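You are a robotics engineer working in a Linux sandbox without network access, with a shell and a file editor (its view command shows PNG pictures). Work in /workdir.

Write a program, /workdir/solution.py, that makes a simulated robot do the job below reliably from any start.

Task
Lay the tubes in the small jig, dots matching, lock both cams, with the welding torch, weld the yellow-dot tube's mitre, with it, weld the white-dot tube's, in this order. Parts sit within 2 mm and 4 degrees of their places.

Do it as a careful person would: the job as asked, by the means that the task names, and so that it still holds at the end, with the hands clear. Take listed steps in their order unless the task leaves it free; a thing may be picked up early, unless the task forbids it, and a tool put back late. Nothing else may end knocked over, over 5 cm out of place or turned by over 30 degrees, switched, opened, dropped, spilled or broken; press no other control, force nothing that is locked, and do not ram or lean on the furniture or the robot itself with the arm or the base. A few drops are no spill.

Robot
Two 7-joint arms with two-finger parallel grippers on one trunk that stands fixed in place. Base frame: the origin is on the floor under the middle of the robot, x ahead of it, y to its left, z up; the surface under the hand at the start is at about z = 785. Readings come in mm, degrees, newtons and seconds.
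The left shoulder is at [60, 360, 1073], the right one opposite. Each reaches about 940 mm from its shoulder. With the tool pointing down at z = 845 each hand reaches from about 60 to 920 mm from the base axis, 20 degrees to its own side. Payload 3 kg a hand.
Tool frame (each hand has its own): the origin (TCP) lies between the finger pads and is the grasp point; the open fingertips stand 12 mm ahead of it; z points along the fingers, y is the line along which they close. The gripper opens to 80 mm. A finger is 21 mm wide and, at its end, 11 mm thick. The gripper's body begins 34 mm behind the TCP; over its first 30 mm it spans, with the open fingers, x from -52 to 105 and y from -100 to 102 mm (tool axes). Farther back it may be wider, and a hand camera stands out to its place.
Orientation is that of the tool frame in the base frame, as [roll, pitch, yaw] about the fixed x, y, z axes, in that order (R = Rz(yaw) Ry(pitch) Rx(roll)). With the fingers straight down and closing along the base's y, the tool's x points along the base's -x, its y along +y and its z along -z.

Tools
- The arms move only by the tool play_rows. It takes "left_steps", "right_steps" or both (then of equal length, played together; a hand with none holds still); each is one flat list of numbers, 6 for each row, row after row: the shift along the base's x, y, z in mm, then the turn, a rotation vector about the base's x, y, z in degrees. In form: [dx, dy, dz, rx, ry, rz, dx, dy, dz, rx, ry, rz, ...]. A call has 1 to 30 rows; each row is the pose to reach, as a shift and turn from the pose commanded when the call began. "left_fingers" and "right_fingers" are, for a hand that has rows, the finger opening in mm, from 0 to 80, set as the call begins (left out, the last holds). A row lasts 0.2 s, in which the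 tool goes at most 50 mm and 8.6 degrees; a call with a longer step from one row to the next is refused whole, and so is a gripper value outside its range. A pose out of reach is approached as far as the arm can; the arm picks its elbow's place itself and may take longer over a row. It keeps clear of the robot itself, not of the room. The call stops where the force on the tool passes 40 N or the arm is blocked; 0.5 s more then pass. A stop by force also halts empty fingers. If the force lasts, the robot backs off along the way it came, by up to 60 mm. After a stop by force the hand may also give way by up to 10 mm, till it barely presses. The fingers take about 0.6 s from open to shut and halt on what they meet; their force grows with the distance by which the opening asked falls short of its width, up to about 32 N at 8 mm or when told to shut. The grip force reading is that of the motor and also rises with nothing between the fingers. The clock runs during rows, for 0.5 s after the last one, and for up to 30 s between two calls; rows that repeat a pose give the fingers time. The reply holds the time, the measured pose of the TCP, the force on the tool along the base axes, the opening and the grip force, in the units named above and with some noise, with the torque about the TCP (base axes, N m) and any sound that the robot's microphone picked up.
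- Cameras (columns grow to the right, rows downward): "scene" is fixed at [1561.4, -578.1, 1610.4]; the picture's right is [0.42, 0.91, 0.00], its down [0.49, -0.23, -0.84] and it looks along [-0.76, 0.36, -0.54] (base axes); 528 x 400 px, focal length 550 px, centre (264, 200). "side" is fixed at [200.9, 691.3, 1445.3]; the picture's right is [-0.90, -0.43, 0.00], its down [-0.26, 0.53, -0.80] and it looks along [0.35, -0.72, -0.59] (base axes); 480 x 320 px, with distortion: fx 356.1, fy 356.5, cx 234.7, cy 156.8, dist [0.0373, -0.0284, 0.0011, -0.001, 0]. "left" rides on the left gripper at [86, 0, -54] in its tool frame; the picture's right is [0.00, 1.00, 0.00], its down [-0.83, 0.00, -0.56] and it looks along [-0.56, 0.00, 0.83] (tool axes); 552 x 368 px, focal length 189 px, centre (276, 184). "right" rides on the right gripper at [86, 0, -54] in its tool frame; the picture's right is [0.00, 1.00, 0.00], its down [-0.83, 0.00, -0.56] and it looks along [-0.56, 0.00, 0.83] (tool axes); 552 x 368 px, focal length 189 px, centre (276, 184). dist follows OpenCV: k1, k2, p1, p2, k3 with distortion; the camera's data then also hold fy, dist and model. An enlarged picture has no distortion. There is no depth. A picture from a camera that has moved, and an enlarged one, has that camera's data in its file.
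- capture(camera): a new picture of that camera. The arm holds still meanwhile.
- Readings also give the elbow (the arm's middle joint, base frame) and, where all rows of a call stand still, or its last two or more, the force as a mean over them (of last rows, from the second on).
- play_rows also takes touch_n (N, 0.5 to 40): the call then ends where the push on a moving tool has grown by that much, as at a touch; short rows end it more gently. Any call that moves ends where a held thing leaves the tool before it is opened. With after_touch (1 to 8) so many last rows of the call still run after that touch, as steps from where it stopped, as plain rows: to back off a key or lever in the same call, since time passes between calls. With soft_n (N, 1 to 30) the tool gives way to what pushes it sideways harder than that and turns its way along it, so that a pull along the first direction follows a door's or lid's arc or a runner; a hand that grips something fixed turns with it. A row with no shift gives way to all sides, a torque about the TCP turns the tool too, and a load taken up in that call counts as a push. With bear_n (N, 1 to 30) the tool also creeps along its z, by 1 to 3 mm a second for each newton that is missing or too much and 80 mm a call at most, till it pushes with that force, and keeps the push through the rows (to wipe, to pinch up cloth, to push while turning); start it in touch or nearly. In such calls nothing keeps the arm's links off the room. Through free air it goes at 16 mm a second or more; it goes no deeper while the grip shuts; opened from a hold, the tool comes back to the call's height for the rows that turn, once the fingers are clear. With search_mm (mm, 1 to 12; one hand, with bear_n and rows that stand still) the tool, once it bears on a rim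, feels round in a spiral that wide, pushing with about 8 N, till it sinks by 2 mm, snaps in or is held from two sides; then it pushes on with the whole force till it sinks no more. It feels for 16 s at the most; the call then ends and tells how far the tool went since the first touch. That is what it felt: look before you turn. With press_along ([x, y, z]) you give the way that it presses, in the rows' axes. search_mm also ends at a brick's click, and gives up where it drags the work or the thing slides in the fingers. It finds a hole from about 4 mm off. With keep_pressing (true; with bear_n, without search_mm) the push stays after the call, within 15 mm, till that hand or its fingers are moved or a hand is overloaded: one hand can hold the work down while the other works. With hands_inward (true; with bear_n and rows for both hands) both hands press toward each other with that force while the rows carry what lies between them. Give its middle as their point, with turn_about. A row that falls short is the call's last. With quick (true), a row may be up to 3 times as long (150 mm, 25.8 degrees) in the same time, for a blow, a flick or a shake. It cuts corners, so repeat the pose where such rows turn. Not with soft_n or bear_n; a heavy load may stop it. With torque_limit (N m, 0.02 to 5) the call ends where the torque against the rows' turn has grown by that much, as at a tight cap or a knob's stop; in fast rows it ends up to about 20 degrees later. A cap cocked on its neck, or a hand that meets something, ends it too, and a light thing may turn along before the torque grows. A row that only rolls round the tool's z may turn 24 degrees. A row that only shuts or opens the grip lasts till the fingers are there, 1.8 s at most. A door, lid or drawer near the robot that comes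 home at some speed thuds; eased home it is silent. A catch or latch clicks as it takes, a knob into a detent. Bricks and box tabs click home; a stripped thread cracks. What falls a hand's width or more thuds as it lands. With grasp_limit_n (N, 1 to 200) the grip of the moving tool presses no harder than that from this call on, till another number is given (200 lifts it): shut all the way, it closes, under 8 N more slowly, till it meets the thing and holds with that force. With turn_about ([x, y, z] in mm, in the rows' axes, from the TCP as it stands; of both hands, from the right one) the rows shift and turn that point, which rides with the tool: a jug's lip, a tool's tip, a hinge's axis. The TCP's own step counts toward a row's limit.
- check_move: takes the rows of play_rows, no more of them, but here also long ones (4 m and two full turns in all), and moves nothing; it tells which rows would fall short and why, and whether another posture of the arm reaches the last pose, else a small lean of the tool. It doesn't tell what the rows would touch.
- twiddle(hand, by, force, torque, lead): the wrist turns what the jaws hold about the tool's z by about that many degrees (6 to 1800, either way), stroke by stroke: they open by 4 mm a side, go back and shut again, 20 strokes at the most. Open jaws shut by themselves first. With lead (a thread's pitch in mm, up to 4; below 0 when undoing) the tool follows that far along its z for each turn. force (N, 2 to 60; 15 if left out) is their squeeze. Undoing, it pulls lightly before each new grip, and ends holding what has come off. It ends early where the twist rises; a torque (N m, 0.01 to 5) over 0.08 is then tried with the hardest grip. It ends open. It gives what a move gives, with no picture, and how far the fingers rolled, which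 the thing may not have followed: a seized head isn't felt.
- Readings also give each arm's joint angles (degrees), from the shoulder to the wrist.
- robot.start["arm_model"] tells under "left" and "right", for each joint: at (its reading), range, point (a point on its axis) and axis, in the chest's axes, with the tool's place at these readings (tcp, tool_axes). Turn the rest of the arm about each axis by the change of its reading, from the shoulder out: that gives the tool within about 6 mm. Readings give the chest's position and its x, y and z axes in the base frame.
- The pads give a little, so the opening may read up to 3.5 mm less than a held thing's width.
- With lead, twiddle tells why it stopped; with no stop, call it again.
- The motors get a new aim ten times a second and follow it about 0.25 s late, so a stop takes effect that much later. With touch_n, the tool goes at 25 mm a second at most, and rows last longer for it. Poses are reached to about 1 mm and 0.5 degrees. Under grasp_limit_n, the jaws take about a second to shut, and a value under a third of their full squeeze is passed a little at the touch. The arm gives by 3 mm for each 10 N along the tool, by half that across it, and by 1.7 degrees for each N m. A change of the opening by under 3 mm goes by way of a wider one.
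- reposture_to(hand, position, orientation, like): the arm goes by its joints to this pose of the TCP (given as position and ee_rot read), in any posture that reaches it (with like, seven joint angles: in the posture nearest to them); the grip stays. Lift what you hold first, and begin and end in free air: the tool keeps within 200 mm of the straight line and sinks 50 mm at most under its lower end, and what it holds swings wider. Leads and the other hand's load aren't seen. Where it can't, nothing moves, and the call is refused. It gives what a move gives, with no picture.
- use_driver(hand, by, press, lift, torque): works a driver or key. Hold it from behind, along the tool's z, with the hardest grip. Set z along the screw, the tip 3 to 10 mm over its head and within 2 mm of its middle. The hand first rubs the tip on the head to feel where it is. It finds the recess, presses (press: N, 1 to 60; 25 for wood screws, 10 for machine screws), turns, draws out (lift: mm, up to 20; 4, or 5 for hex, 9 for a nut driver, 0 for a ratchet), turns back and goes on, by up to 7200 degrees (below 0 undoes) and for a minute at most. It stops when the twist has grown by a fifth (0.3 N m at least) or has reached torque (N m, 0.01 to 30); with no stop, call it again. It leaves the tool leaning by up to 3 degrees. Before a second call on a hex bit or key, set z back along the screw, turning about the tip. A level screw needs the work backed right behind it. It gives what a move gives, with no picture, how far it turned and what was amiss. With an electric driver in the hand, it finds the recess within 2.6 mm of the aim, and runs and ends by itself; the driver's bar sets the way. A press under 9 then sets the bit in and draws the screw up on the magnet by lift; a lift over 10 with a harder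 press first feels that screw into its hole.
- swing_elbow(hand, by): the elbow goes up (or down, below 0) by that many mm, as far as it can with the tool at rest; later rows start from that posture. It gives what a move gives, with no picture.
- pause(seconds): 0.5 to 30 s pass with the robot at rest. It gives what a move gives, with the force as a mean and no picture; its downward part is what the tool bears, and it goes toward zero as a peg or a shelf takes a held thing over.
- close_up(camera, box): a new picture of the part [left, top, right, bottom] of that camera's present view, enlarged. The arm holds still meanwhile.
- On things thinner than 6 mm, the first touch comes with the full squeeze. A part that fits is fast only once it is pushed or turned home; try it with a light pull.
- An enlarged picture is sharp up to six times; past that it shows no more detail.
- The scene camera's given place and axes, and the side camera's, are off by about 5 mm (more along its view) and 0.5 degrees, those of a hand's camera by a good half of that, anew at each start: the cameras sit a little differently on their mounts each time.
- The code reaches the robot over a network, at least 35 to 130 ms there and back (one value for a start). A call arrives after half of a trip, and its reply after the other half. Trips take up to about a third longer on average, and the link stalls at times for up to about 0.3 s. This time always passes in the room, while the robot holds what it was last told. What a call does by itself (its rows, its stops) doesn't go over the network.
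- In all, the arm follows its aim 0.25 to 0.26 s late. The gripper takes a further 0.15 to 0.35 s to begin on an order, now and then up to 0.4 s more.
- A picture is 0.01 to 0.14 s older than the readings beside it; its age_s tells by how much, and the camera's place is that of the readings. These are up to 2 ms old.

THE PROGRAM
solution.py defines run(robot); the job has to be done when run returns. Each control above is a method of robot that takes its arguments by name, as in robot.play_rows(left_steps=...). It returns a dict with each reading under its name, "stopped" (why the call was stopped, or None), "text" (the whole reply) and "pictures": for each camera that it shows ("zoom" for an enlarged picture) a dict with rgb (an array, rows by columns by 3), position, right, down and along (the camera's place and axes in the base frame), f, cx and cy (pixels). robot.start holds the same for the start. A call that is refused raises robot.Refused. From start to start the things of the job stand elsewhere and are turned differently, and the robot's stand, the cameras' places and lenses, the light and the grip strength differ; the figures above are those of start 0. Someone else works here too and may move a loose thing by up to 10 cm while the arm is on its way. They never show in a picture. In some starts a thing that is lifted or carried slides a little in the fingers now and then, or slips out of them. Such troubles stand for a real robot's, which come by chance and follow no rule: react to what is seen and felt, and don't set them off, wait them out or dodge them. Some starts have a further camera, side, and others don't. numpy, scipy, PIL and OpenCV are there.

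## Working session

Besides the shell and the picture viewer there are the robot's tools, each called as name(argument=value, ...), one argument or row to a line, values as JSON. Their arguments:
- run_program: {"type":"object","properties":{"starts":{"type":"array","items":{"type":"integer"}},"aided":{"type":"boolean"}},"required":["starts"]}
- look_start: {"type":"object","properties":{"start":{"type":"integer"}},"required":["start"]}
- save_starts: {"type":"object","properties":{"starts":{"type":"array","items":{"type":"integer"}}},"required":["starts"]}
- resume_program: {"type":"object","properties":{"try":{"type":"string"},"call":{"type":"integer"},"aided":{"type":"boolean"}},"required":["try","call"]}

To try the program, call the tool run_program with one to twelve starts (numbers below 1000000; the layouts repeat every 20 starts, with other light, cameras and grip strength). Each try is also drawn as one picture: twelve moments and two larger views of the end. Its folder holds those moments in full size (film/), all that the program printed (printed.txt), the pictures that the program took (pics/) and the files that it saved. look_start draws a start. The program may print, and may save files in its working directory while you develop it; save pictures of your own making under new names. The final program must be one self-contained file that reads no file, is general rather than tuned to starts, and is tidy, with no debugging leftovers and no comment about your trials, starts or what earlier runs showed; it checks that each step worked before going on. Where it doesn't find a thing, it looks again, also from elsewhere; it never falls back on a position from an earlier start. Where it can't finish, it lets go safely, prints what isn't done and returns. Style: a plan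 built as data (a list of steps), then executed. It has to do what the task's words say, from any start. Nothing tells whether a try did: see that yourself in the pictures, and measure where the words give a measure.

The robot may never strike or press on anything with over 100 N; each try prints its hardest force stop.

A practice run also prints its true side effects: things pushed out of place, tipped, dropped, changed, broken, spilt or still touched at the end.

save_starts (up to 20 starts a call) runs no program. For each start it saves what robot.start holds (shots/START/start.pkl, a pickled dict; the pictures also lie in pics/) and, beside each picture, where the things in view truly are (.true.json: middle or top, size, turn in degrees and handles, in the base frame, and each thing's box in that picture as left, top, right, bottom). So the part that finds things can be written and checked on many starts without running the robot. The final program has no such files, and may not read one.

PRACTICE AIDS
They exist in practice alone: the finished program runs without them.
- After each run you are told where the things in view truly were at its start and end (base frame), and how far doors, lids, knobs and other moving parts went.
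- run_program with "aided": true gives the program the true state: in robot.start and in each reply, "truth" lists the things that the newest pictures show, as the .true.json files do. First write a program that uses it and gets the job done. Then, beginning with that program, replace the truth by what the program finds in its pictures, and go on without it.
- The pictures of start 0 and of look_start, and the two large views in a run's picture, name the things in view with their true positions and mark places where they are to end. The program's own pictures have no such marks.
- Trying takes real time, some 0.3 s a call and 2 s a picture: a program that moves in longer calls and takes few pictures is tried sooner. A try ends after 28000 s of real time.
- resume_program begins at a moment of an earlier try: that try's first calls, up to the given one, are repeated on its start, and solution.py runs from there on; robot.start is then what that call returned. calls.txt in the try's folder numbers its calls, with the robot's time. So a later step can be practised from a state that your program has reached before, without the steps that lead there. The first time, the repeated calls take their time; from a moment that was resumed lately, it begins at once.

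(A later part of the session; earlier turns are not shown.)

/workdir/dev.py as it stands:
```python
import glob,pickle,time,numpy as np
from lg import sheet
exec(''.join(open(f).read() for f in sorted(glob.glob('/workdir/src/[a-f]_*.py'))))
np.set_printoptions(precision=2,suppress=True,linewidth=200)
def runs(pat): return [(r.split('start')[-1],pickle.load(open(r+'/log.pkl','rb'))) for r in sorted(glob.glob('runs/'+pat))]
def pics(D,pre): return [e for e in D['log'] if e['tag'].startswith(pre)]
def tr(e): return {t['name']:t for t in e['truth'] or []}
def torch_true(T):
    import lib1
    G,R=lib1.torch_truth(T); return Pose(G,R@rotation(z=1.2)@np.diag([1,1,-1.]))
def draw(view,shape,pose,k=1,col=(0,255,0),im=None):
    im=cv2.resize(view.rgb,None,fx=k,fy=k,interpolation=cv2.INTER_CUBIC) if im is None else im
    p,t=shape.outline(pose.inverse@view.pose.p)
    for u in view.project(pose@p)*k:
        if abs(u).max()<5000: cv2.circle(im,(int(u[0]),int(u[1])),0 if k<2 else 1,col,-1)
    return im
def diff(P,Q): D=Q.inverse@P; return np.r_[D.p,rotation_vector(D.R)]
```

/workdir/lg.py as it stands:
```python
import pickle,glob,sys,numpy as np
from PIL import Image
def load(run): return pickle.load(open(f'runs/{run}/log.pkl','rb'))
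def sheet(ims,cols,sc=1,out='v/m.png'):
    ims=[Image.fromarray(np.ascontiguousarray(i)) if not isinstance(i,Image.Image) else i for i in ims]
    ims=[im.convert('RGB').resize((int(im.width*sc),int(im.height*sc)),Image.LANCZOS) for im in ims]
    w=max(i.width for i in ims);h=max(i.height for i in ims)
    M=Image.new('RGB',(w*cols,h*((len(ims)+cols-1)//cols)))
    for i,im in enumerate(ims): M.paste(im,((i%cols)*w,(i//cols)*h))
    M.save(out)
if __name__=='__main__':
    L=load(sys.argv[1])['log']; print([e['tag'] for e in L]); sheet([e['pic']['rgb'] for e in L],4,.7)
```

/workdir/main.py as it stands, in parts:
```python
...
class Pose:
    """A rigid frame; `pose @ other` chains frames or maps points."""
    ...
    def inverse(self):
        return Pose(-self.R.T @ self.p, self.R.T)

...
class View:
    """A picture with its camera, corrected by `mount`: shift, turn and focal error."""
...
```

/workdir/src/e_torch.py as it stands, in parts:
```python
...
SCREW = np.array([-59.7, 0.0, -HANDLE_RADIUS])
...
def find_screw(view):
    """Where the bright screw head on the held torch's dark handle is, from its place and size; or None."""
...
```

View /workdir/v/m.png

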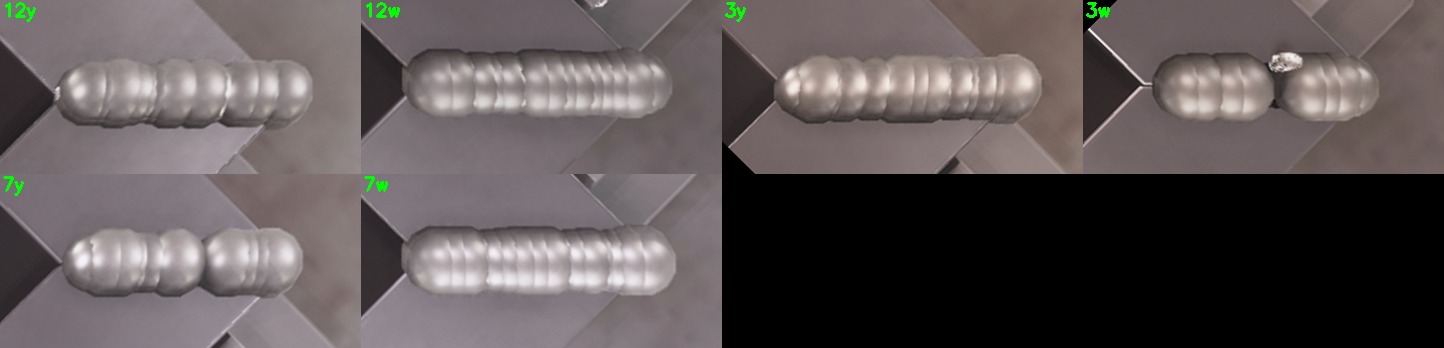

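```bash
cd /workdir && cat > t10.py <<'E'
from dev import *
ims=[]
for r,c in (('024_start7','yellow'),('024_start3','white'),('024_start12','yellow')):
    D=pickle.load(open(f'runs/{r}/log.pkl','rb'))
    ims+=[e['pic']['rgb'][40:330,110:440] for e in D['log'] if 'flaws:'+c in e['tag']]
sheet(ims,3,1.6)
E
python3 t10.py; awk '/> weld:yellow/{f=1} /> flaws/{f=0} f' runs/024_start7/log.txt | grep -v '^ *>' | cut -c1-230 | tail -22; echo; awk '/> weld:white/{f=1} /> flaws/{f=0} f' runs/024_start3/log.txt | grep -v '^ *>' | grep -v ' pic '| cut -c1-230 | tail -62
```

```text
    #188 pic 41 right
   < torch_is_steady True tip in hand [258.95 -86.54   3.01] <[ 5.  -0.1 -1.5] [  2.1   0.3 179.6]>
  < line_up:yellow True
  #189 361.30 play (l 19 (565.30 -131.20 1055.20) F (1.10 -0.70 -2.50) gap 70.40 q (151 -88 -96 120 -26 -13 -37)) (r 19 (589.30 -128.60 1078.60) F (-1.30 0.90 -4.70) gap 34.40 q (-22 19 26 116 79 90 -96)) !! heard: click
 < weld_run:yellow True
    #191 pic 42 right
   < torch_is_steady True tip in hand [259.05 -86.28   1.46] <[ 5.  -0.  -1.5] [  2.1  -0.  179.6]>
   #192 364.60 play (l 7 (564.30 -132.40 1055.80) F (1.20 1.00 -1.00) gap 70.40 q (151 -88 -96 120 -26 -13 -37)) (r 7 (587.90 -127.80 1078.90) F (-1.00 -1.80 -6.20) gap 34.40 q (-22 19 26 117 79 90 -96)) 
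    #194 pic 43 right
   < torch_is_steady True tip in hand [259.1  -86.08   3.08] <[ 5.  -0.  -1.4] [  2.1   0.3 179.7]>
   #195 368.00 play (l 7 (565.00 -133.30 1055.10) F (2.70 0.30 -1.10) gap 70.40 q (151 -88 -96 120 -25 -12 -37)) (r 7 (589.20 -129.40 1077.90) F (-2.40 0.80 -5.50) gap 34.40 q (-22 19 26 116 79 90 -96)) 
    #197 pic 44 right
   < torch_is_steady True tip in hand [259.2  -85.82   1.75] <[ 5.  -0.  -1.5] [  2.1   0.  179.7]>
   #198 371.40 play (l 7 (564.50 -131.70 1056.10) F (3.40 0.00 -1.20) gap 70.50 q (151 -88 -96 120 -26 -13 -37)) (r 7 (589.30 -128.70 1077.70) F (-2.50 -0.30 -6.00) gap 34.40 q (-22 19 26 116 79 90 -96)) 
    #200 pic 45 right
   < torch_is_steady True tip in hand [259.33 -85.4    2.31] <[ 5.  -0.  -1.5] [  2.1   0.2 179.8]>
  < line_up:yellow True
  #201 377.10 play (l 19 (576.00 -120.80 1053.70) F (2.10 1.50 -1.20) gap 70.40 q (149 -89 -96 120 -26 -11 -37)) (r 19 (600.10 -117.90 1077.80) F (-1.10 -1.10 -7.10) gap 34.40 q (-21 21 26 114 79 89 -95)) !! heard: click
 < weld_run:yellow True
  #202 380.10 play (l 12 (552.10 27.00 1055.30) F (0.70 0.30 -0.40) gap 70.20 q (122 -92 -96 139 -29 -2 -39)) 
  #203 383.10 play (r 11 (601.30 -206.80 1128.40) F (0.50 -0.10 -6.20) gap 34.40 q (-27 16 22 112 75 99 -90)) 
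 < leave_seam None

   #256 482.30 play (l 19 (589.30 -123.20 1049.10) F (1.00 -0.30 -0.20) gap 70.30 q (71 25 -21 113 51 -15 -30)) 
   < torch_is_steady True tip in hand [258.18 -78.77  47.5 ] <[ 6.2  0.1 -0.3] [   1.1   10.5 -178.7]>
   #261 488.00 play (l 12 (708.10 -51.50 1047.50) F (-0.30 0.40 -0.10) gap 70.30 q (-27 65 75 91 -17 34 -61)) 
  < measure_tip True tip in hand [257.72 -78.68  48.61] <[ 5.9  0.1 -0.3] [   0.6   10.9 -178.7]>
  #264 492.60 play (r 8 (765.30 -196.80 1094.70) F (0.40 -0.30 -6.90) gap 34.60 q (-28 56 44 63 42 89 -85)) 
 < aim_torch:white True
  #265 496.10 play (l 14 (743.50 -148.30 1063.30) F (0.00 0.20 0.00) gap 70.30 q (-13 91 90 80 -3 12 -77)) 
  #266 498.90 play (l 11 (754.20 -198.60 1065.00) F (0.00 0.10 -0.50) gap 70.30 q (-2 90 89 65 0 15 -79)) 
  #267 500.60 play (l 5 (749.40 -200.60 1065.90) F (2.30 -0.80 0.00) gap 70.70 q (-3 89 89 66 0 14 -79)) 
 < reach_trigger True
   < torch_is_steady True tip in hand [257.23 -79.4   50.01] <[ 5.9  0.1 -0.3] [   0.6   11.2 -178.8]>
   #270 504.00 play (l 7 (744.50 -200.30 1063.00) F (1.20 -0.40 -1.10) gap 70.70 q (-3 89 89 68 1 13 -79)) (r 7 (763.40 -198.70 1093.50) F (-1.70 0.60 -5.30) gap 34.60 q (-28 55 44 64 42 89 -85)) 
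   < torch_is_steady True tip in hand [257.62 -79.51  47.75] <[ 5.9  0.1 -0.3] [   0.6   10.7 -178.8]>
   #273 507.50 play (l 7 (746.10 -197.70 1063.60) F (2.10 1.60 -0.20) gap 70.70 q (-4 90 89 69 0 13 -80)) (r 7 (762.40 -195.70 1094.40) F (-2.10 -2.40 -7.60) gap 34.60 q (-28 55 44 65 42 88 -85)) 
   < torch_is_steady True tip in hand [257.24 -79.35  50.01] <[ 5.9  0.1 -0.3] [   0.6   11.2 -178.8]>
   #276 510.90 play (l 7 (745.40 -200.30 1064.20) F (3.10 -1.10 0.00) gap 70.70 q (-3 90 89 68 0 14 -80)) (r 7 (762.70 -197.30 1092.90) F (-1.50 -0.20 -6.50) gap 34.60 q (-28 55 44 65 42 89 -86)) 
   < torch_is_steady True tip in hand [257.33 -79.06  50.02] <[ 5.9  0.1 -0.3] [   0.6   11.2 -178.7]>
  < line_up:white True
  #279 516.70 play (l 19 (733.40 -189.00 1062.20) F (2.10 -0.60 0.40) gap 70.70 q (-7 90 89 75 0 11 -79)) (r 19 (750.70 -187.00 1094.00) F (-2.70 0.20 -8.70) gap 34.60 q (-30 52 45 70 44 86 -87)) !! heard: click
 < weld_run:white True
   < torch_is_steady True tip in hand [257.5  -79.11  49.03] <[ 5.9  0.1 -0.3] [   0.6   11.  -178.8]>
   #282 520.20 play (l 7 (735.50 -187.40 1064.00) F (1.60 0.30 -0.60) gap 70.70 q (-7 90 89 74 0 11 -80)) (r 7 (753.10 -184.50 1093.20) F (-1.40 -1.60 -6.30) gap 34.60 q (-29 53 45 69 43 86 -87)) 
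   < torch_is_steady True tip in hand [257.38 -78.69  50.33] <[ 5.9  0.1 -0.3] [   0.6   11.3 -178.7]>
   #285 523.60 play (l 7 (735.50 -189.50 1064.10) F (2.80 0.40 1.10) gap 70.70 q (-7 89 88 74 0 11 -79)) (r 7 (750.90 -185.90 1094.50) F (-2.10 -0.90 -7.40) gap 34.60 q (-30 52 45 70 44 86 -87)) 
   < torch_is_steady True tip in hand [257.95 -77.59  49.11] <[ 5.9  0.2 -0.3] [   0.5   11.  -178.4]>
   #288 527.20 play (l 7 (735.30 -187.90 1065.00) F (1.40 0.30 -1.50) gap 70.70 q (-7 90 89 74 0 11 -80)) (r 7 (753.50 -186.20 1093.40) F (-1.90 0.00 -6.50) gap 34.60 q (-29 53 45 69 43 87 -87)) 
   < torch_is_steady True tip in hand [257.36 -79.01  49.97] <[ 5.9  0.1 -0.3] [   0.6   11.2 -178.7]>
   #291 530.60 play (l 7 (734.90 -188.00 1064.50) F (3.20 2.10 1.30) gap 70.70 q (-7 90 89 75 0 11 -80)) (r 7 (752.90 -186.40 1093.40) F (-2.80 -1.60 -8.10) gap 34.60 q (-29 53 45 69 43 86 -87)) 
   < torch_is_steady True tip in hand [256.65 -79.27  53.08] <[ 5.9  0.1 -0.2] [   0.6   11.9 -178.8]>
   #294 534.10 play (l 7 (736.20 -192.40 1062.80) F (2.40 0.90 -0.50) gap 70.60 q (-6 89 88 73 1 12 -78)) (r 7 (752.10 -189.30 1093.70) F (-1.40 -1.10 -6.30) gap 34.60 q (-30 53 45 69 43 87 -87)) 
  < line_up:white False
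 < weld_run:white False
  #295 537.10 play (l 12 (711.20 -44.90 1065.50) F (-0.10 0.20 0.30) gap 70.40 q (-34 89 89 102 0 11 -78)) 
  #296 540.00 play (r 11 (752.80 -278.70 1144.50) F (0.00 -0.90 -7.30) gap 34.60 q (-34 53 44 61 42 98 -82)) 
 < leave_seam None
  < torch_is_steady True tip in hand [257.32 -78.38  51.1 ] <[ 5.9  0.2 -0.2] [   0.6   11.4 -178.6]>
 < take_torch None
  #299 543.40 play (r 7 (751.50 -182.90 1134.00) F (0.90 -0.10 -7.50) gap 34.60 q (-29 51 46 67 43 88 -84)) 
  < torch_is_steady True tip in hand [257.83 -78.52  48.28] <[ 5.9  0.1 -0.3] [   0.6   10.8 -178.6]>
   #302 545.80 play (l 2 (711.50 -44.50 1065.30) F (-0.50 -0.10 1.10) gap 70.40 q (-34 89 89 102 0 11 -78)) 
   #303 548.60 repo (l 0 (711.50 -44.60 1065.30) F (-0.20 0.20 0.20) gap 70.40 q (-21 47 57 95 83 38 -123)) 
   #304 552.70 play (l 17 (591.60 -123.30 1051.70) F (0.40 -0.10 0.50) gap 70.40 q (73 31 -31 86 164 -12 -143)) 
   < torch_is_steady True tip in hand [257.73 -78.45  48.92] <[ 5.9  0.2 -0.3] [   0.6   11.  -178.6]>
   #309 559.20 play (l 12 (707.60 -51.50 1051.20) F (0.60 -1.50 0.20) gap 70.40 q (26 31 -2 87 68 54 -103)) 
  < measure_tip True tip in hand [257.2  -78.24  52.75] <[ 6.1  0.2 -0.1] [  -0.2   12.1 -178.6]>
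  #312 563.80 play (r 8 (762.10 -197.80 1091.20) F (0.30 -0.30 -6.70) gap 34.60 q (-28 55 44 64 41 89 -86)) 
 < aim_torch:white True
  #313 567.40 play (l 14 (740.40 -150.30 1058.40) F (0.60 -0.10 -0.10) gap 70.40 q (23 45 9 74 108 52 -118)) 
  #314 570.30 play (l 11 (752.20 -198.60 1061.00) F (0.30 0.70 -1.20) gap 70.40 q (27 54 8 60 105 47 -112)) 
  #315 571.90 play (l 5 (745.10 -200.40 1060.70) F (2.50 0.40 -0.10) gap 70.50 q (27 52 9 63 107 46 -114)) 
 < reach_trigger True
   < torch_is_steady True tip in hand [256.53 -78.56  55.49] <[ 6.1  0.2 -0.1] [  -0.2   12.7 -178.6]>
   #318 575.40 play (l 7 (734.70 -188.70 1064.40) F (3.00 -1.00 -0.70) gap 70.50 q (26 48 9 68 107 48 -115)) (r 7 (751.60 -187.00 1095.30) F (-1.10 -0.60 -7.00) gap 34.60 q (-29 52 45 69 42 87 -87)) 
   < torch_is_steady True tip in hand [256.2  -77.47  58.46] <[6.1 0.2 0. ] [  -0.3   13.4 -178.4]>
   #321 578.90 play (l 7 (735.40 -192.50 1064.10) F (2.90 1.10 -0.10) gap 70.70 q (27 49 9 67 106 47 -114)) (r 7 (753.60 -189.00 1092.20) F (-2.30 -0.90 -8.10) gap 34.60 q (-29 53 44 68 42 87 -87)) 
   < torch_is_steady True tip in hand [256.55 -76.98  57.6 ] <[ 6.1  0.2 -0. ] [  -0.3   13.2 -178.3]>
  < line_up:white True
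  #324 584.80 play (l 19 (724.90 -179.90 1061.60) F (1.90 0.50 -0.30) gap 70.20 q (25 45 10 73 108 48 -118)) (r 19 (742.10 -178.30 1094.00) F (-1.10 0.10 -5.00) gap 34.60 q (-30 51 45 73 43 85 -88)) !! heard: click
 < weld_run:white True
  #325 587.80 play (l 12 (700.60 -32.70 1064.10) F (-0.40 0.70 -0.30) gap 70.20 q (14 29 7 100 108 62 -123)) 
  #326 590.70 play (r 11 (742.50 -268.30 1146.10) F (-0.10 -0.80 -6.50) gap 34.60 q (-35 50 45 65 42 97 -84)) 
 < leave_seam None
```

View /workdir/v/m.png

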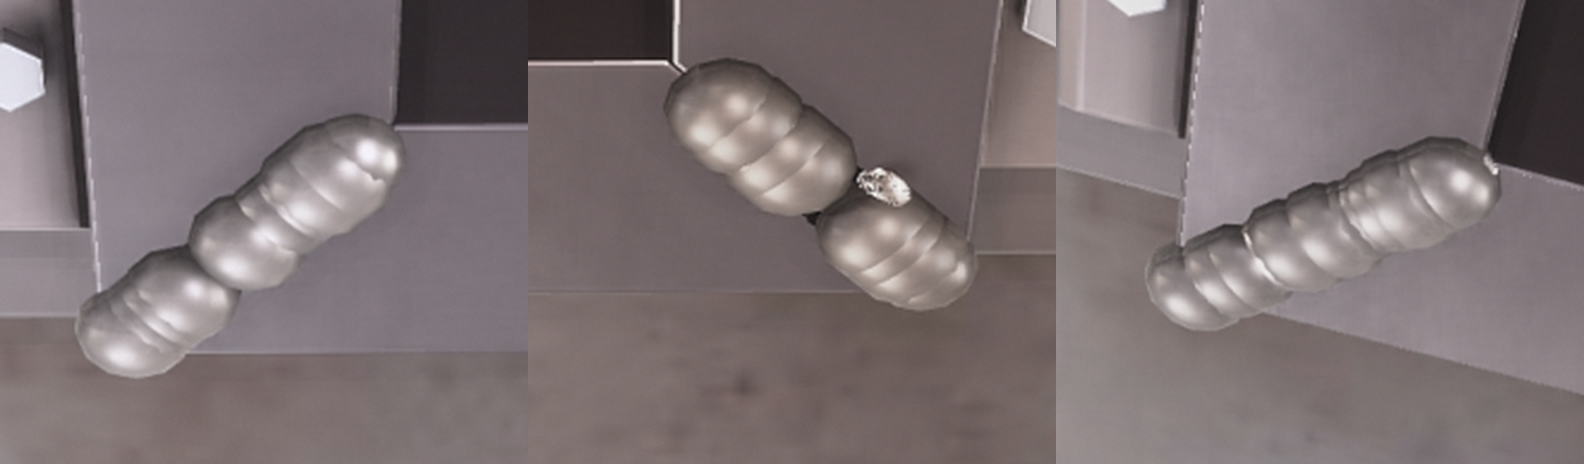

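```bash
cd /workdir && sed -n '/for name,sx in \[(.yellow/,/b.go(.left.,\[500/p' runs/014_start5/solution.py | cut -c1-220; python3 - <<'E'
from lg import sheet
from PIL import Image
import glob
print(glob.glob('runs/01[234]*/top*.png'))
sheet([Image.open(f).resize((552,368)) for f in sorted(glob.glob('runs/01[34]*/top*.png'))+['runs/015_start5/top_y.png']],3,1)
E
grep -n -E '^ *(>|<) (weld|take_torch|aim|reach)' -A0 runs/024_start12/log.txt | head; awk '/> weld:yellow/{f=1} f' runs/024_start12/log.txt | grep '#' | cut -c1-200| head -24
```

```text
['runs/014_start5/top_w.png', 'runs/014_start5/top_y.png']
181:> take_torch
--
201:< take_torch None
202:> weld:yellow
203: > take_torch
--
207: < take_torch None
208: > aim_torch:yellow
--
223: < aim_torch:yellow True
   #145 pic 28 right
  #146 270.70 play (r 13 (540.70 -115.90 1121.00) F (0.20 0.30 -7.00) gap 34.40 q (-15 7 19 126 85 94 -95)) 
   #148 pic 29 right
   #149 276.50 play (l 20 (333.10 -44.70 1055.20) F (-1.60 0.90 0.20) gap 30.30 q (41 -9 29 159 44 -29 -19)) 
   #151 pic 30 left
    #153 pic 31 right
   #154 282.80 play (l 12 (449.50 -5.50 1054.50) F (-0.20 0.30 1.10) gap 30.30 q (143 -44 -104 110 -163 -32 97)) !! left hand out of reach, approached as far as the arm can: row 9 (row 9: joint 5, 6 a
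   #156 pic 32 left
  #157 287.50 play (r 9 (532.20 -141.60 1080.40) F (0.10 0.70 -6.90) gap 34.40 q (-17 10 18 128 81 95 -100)) 
  #158 291.30 play (l 16 (502.80 -96.70 1054.30) F (-0.80 0.00 -0.50) gap 70.50 q (144 -97 -95 113 -142 -1 70)) 
  #159 293.90 play (l 10 (510.20 -144.20 1052.10) F (0.80 -1.00 0.00) gap 70.50 q (152 -98 -93 105 -146 0 74)) 
  #160 295.30 play (l 4 (507.00 -145.60 1055.70) F (1.30 1.40 -1.80) gap 70.90 q (152 -97 -94 106 -145 0 74)) 
    #162 pic 33 right
   #163 298.50 play (l 7 (509.50 -145.60 1053.30) F (2.80 0.40 -0.40) gap 70.90 q (152 -97 -94 105 -144 -1 74)) (r 7 (534.60 -142.00 1078.70) F (-3.40 0.20 -7.20) gap 34.40 q (-17 10 18 127 81 95 -100
    #165 pic 34 right
   #166 301.80 play (l 7 (506.90 -144.80 1055.30) F (3.20 0.50 -0.90) gap 71.00 q (152 -98 -93 106 -145 0 74)) (r 7 (533.80 -140.80 1079.20) F (-2.80 -0.40 -5.70) gap 34.40 q (-16 10 18 128 82 95 -100
    #168 pic 35 right
   #169 305.00 play (l 7 (508.80 -144.40 1053.60) F (2.60 1.20 0.20) gap 70.90 q (152 -97 -94 105 -144 -1 73)) (r 7 (535.20 -139.70 1079.60) F (-2.20 -1.20 -6.00) gap 34.40 q (-16 10 18 127 82 95 -100
    #171 pic 36 right
  #172 310.60 play (l 19 (520.70 -131.60 1054.50) F (1.50 0.10 -1.70) gap 70.50 q (151 -95 -95 104 -142 -3 73)) (r 19 (546.10 -128.00 1078.40) F (-0.90 0.10 -4.80) gap 34.40 q (-15 12 18 125 82 94 -99
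    #174 pic 37 right
   #175 313.80 play (l 7 (519.60 -131.20 1053.90) F (2.70 1.70 0.50) gap 70.80 q (150 -97 -94 105 -143 -2 72)) (r 7 (545.70 -127.00 1079.70) F (-1.50 -0.90 -6.20) gap 34.40 q (-15 12 18 125 82 93 -99)
    #177 pic 38 right
   #178 317.10 play (l 7 (518.60 -132.60 1053.80) F (3.10 0.30 -0.30) gap 70.90 q (151 -96 -95 105 -142 -2 72)) (r 7 (545.20 -128.30 1079.10) F (-2.60 -0.10 -6.60) gap 34.40 q (-15 12 18 125 82 94 -99
```

View /workdir/v/m.png

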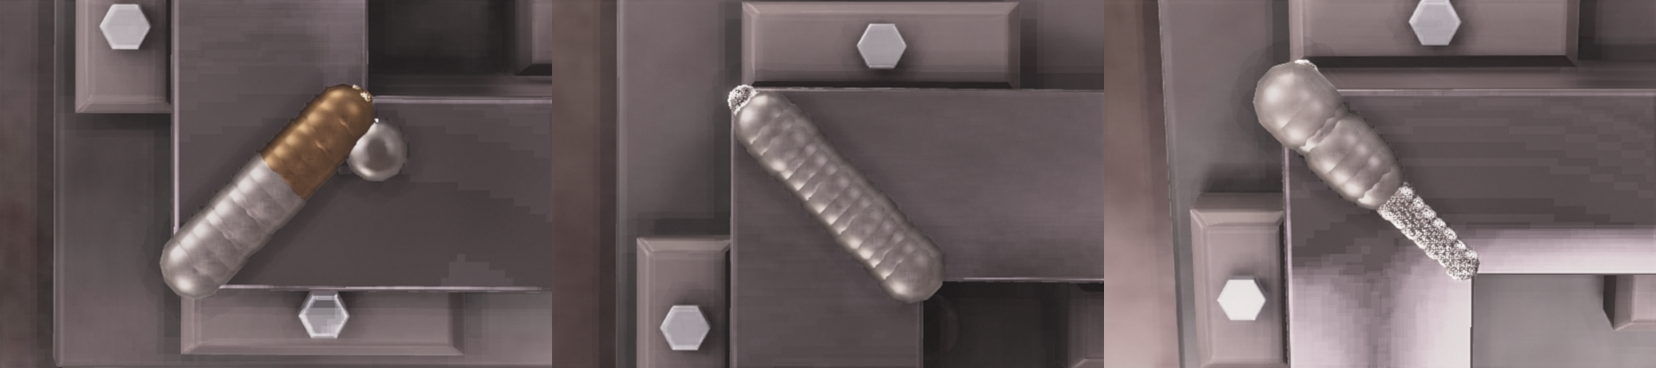

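```bash
cd /workdir && cat > t11.py <<'E'
from dev import *
import sys
ims=[]
for r in sys.argv[1:]:
  for name,D in runs(r):
    print('==',name)
    for i,e in enumerate(D['log']):
        if 'steady' in e['tag'] and 'line_up' not in e['tag']:
            try: h=Pose(*e['right']).inverse@torch_true(tr(e))
            except KeyError: print(i,'no truth'); continue
            S=find_screw(View(e['pic'],e['mount']))
            print(i,e['n'],e['tag'][:22],h.p,Rotation.from_matrix(h.R).as_euler('xyz',degrees=True),'screw',h@SCREW,None if S is None else Pose(*e['right']).inverse@S)
            if S is None or abs(h@SCREW-[68,0,-19])[2]>12: ims.append(e['pic']['rgb'])
if ims: sheet(ims[:8],4,.7)
E
python3 t11.py '024*'; awk '/> clear_jig/{f=1} f' runs/024_start4/log.txt | grep '#' | grep -v pic | cut -c1-130 | head -16
```

```text
== 12
27 143 take_torch/torch_is_st [ 8.21  0.24 -3.15] [  3.61  -0.16 179.91] screw [ 67.86  -1.02 -21.78] [ 68.48   0.08 -22.9 ]
28 145 weld:yellow/take_torch [ 8.21  0.24 -3.15] [  3.61  -0.16 179.91] screw [ 67.86  -1.02 -21.78] [ 68.35   0.12 -22.82]
29 148 weld:yellow/aim_torch: [ 8.38 -0.18 -3.45] [   3.48   -0.62 -179.96] screw [ 67.87  -1.26 -22.56] [ 68.46   0.14 -24.2 ]
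31 153 weld:yellow/aim_torch: [ 8.72 -0.34 -3.47] [   3.49   -0.58 -179.75] screw [ 68.24  -1.21 -22.54] [ 68.37   0.18 -24.11]
41 189 weld:white/take_torch/ [ 8.73  0.08 -3.45] [   3.13   -1.24 -179.49] screw [ 68.02  -0.4  -23.21] [ 68.72   0.67 -24.48]
42 192 weld:white/aim_torch:w [ 9.    0.24 -3.1 ] [   3.02   -1.18 -179.52] screw [ 68.32  -0.24 -22.8 ] [ 68.49   0.86 -24.43]
44 199 weld:white/aim_torch:w [ 9.06  0.32 -3.08] [   3.02   -1.18 -179.52] screw [ 68.37  -0.16 -22.78] [ 68.58   0.92 -24.37]
== 3
32 161 take_torch/torch_is_st [ 7.46 -0.24  0.73] [  2.55   2.28 179.75] screw [ 67.85  -1.33 -15.37] [ 69.24   0.31 -17.76]
33 163 weld:yellow/take_torch [ 7.46 -0.24  0.73] [  2.55   2.28 179.75] screw [ 67.85  -1.33 -15.37] [ 69.24   0.32 -17.76]
34 166 weld:yellow/aim_torch: [8.26 0.01 2.17] [   2.23    7.65 -180.  ] screw [69.89 -0.71 -8.21] [ 70.45   0.99 -11.65]
35 169 weld:yellow/aim_torch: [7.   0.09 3.93] [   1.92   12.3  -179.66] screw [69.27 -0.17 -1.42] [71.12  1.18 -6.54]
36 172 weld:yellow/aim_torch: [7.15 0.01 4.4 ] [   2.02   15.74 -179.44] screw [69.63 -0.03  2.8 ] [70.76  1.63 -1.74]
38 177 weld:yellow/aim_torch: [ 6.82 -0.21  5.22] [   2.06   15.97 -179.48] screw [69.3  -0.31  3.87] [70.91  1.68 -1.84]
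40 186 weld:yellow/take_torch [ 7.05 -0.28  4.99] [   1.95   16.19 -179.35] screw [69.54 -0.2   3.89] [70.75  1.53 -0.93]
43 207 weld:yellow/take_torch [ 6.77 -0.21 -0.5 ] [   2.05    2.07 -179.64] screw [ 67.1   -0.49 -16.82] [ 68.03   1.23 -19.11]
44 210 weld:yellow/aim_torch: [5.89 0.06 0.03] [   2.08    4.8  -179.53] screw [ 66.93  -0.11 -13.39] [ 68.36   1.36 -15.79]
45 213 weld:yellow/aim_torch: [ 6.3  -0.02  1.29] [   1.97    6.93 -179.25] screw [67.79  0.15 -9.86] [ 69.24   1.62 -12.93]
46 216 weld:yellow/aim_torch: [6.37 0.06 2.05] [   1.87    8.31 -179.28] screw [68.12  0.23 -7.62] [ 69.32   1.8  -11.58]
48 223 weld:yellow/aim_torch: [6.29 0.09 2.04] [   1.72    8.82 -179.27] screw [68.12  0.32 -7.09] [ 69.14   1.94 -10.8 ]
55 250 weld:white/take_torch/ [6.91 0.02 2.3 ] [   1.7     9.34 -179.08] screw [68.82  0.46 -6.26] [ 69.79   2.1  -10.76]
56 253 weld:white/aim_torch:w [6.18 0.09 2.21] [   1.59    9.85 -178.84] screw [68.16  0.83 -5.79] [ 69.51   2.07 -10.48]
58 260 weld:white/aim_torch:w [5.94 0.17 2.18] [   1.76   10.3  -178.94] screw [67.98  0.75 -5.35] [ 69.53   2.07 -10.04]
69 298 weld:white/take_torch/ [6.65 0.3  2.41] [   1.84   10.92 -179.06] screw [68.78  0.72 -4.44] [69.58  2.16 -9.23]
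70 301 weld:white/aim_torch:w [6.49 0.05 2.75] [   1.77   10.78 -179.01] screw [68.59  0.56 -4.25] [69.25  2.12 -9.43]
72 308 weld:white/aim_torch:w [6.59 0.04 2.77] [   1.98   11.06 -178.8 ] screw [68.73  0.7  -3.92] [69.23  2.15 -9.15]
== 4
6 29 clear_jig/take_torch/t [ 5.26 -0.37 -6.7 ] [ -2.16 -20.15 179.44] screw [ 54.94  -0.16 -44.61] None
9 50 clear_jig/take_torch/t [ 6.7   0.22 -7.6 ] [   0.27  -19.67 -178.68] screw [ 56.67   1.29 -45.12] None
12 71 clear_jig/take_torch/t [ 6.91  0.49 -5.2 ] [  -0.73  -21.66 -179.05] screw [ 55.55   1.54 -44.43] None
15 92 clear_jig/take_torch/t [ 4.12  0.43 -5.72] [   0.28  -20.   -178.75] screw [ 53.88   1.42 -43.52] None
18 113 clear_jig/take_torch/t [ 5.74 -0.38 -4.52] [  -1.94  -22.89 -178.59] screw [ 53.51   1.42 -44.78] None
== 7
31 155 take_torch/torch_is_st [ 5.68  0.04 -1.42] [  1.77  -0.04 179.23] screw [ 65.35  -1.33 -19.96] [ 66.86   0.   -22.  ]
32 157 weld:yellow/take_torch [ 5.68  0.04 -1.42] [  2.27  -0.16 179.23] screw [ 65.31  -1.5  -20.08] [ 66.86   0.01 -22.03]
33 160 weld:yellow/aim_torch: [ 5.89 -0.21 -1.61] [  1.76  -0.07 179.17] screw [ 65.55  -1.64 -20.17] [ 66.5    0.13 -21.87]
35 167 weld:yellow/aim_torch: [ 5.75 -0.32 -1.97] [  1.77  -0.03 179.39] screw [ 65.43  -1.53 -20.49] [ 66.68   0.17 -22.11]
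47 209 weld:white/take_torch/ [ 6.26 -0.78 -1.1 ] [  1.88  -0.38 179.68] screw [ 65.83  -1.71 -19.99] [ 66.33   0.32 -21.75]
48 212 weld:white/aim_torch:w [ 6.07 -0.82 -0.99] [  1.93  -0.46 179.69] screw [ 65.62  -1.77 -19.96] [ 66.51   0.79 -21.93]
50 219 weld:white/aim_torch:w [ 6.07 -0.82 -0.99] [  1.93  -0.46 179.69] screw [ 65.62  -1.77 -19.96] [ 66.38   0.8  -21.58]
   #15 24.80 play (l 2 (539.30 439.80 1055.00) F (0.70 0.40 0.50) gap 80.00 q (-3 -9 -5 131 -1 57 -8)) 
    #16 30.60 play (r 26 (651.90 -312.60 1137.70) F (-0.20 -0.50 -0.30) gap 79.80 q (5 13 0 89 -2 87 -14)) 
   #19 37.70 play (r 11 (685.00 -291.60 856.30) F (0.10 -0.10 0.00) gap 60.10 q (4 30 2 109 -1 40 -26)) 
   #22 40.00 play (r 2 (684.80 -293.60 838.00) F (-0.10 0.20 -0.20) gap 60.10 q (4 32 2 109 -1 38 -27)) 
   #23 42.20 play (r 8 (683.40 -293.40 801.90) F (-0.50 -0.10 0.00) gap 60.10 q (4 36 2 109 -1 34 -26)) 
   #24 44.10 play (r 4 (683.30 -293.20 801.80) F (0.00 0.10 0.20) gap 34.70 q (4 36 2 109 -1 34 -26)) 
   #25 48.90 play (r 21 (683.30 -293.40 997.20) F (-0.30 0.50 -7.80) gap 34.70 q (-17 26 15 96 31 74 -53)) 
   #26 53.60 play (r 21 (684.60 -293.90 1043.40) F (0.10 -0.50 -6.70) gap 34.70 q (-26 42 22 78 46 103 -59)) 
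   #27 58.20 play (r 20 (685.10 -292.20 1151.60) F (0.90 -0.50 -7.20) gap 34.70 q (-36 34 29 87 65 103 -79)) 
   #30 60.50 play (l 2 (540.50 440.40 1055.70) F (0.50 0.20 -0.10) gap 80.00 q (-3 -9 -5 131 -1 57 -8)) 
   #31 66.60 play (r 28 (683.60 -292.70 1020.90) F (-0.10 -0.20 -8.20) gap 34.70 q (-23 32 19 88 40 88 -60)) 
   #32 72.80 play (r 28 (684.90 -293.10 893.20) F (-0.50 0.70 -6.10) gap 34.70 q (2 26 4 109 -2 43 -26)) 
   #33 77.20 play (r 19 (684.30 -292.90 803.40) F (-0.60 1.50 2.40) gap 34.70 q (4 36 2 108 -2 35 -26)) 
   #34 79.80 play (r 4 (683.30 -292.70 803.60) F (-0.20 -0.50 -0.20) gap 59.90 q (4 36 2 108 -2 35 -26)) 
   #35 81.90 play (r 8 (682.20 -293.40 899.70) F (0.90 0.10 0.00) gap 59.90 q (3 25 2 109 -1 44 -26)) 
   #36 82.90 play (l 2 (540.40 440.20 1056.80) F (-0.50 -0.10 0.10) gap 80.00 q (-3 -9 -5 131 -1 57 -8)) 
```

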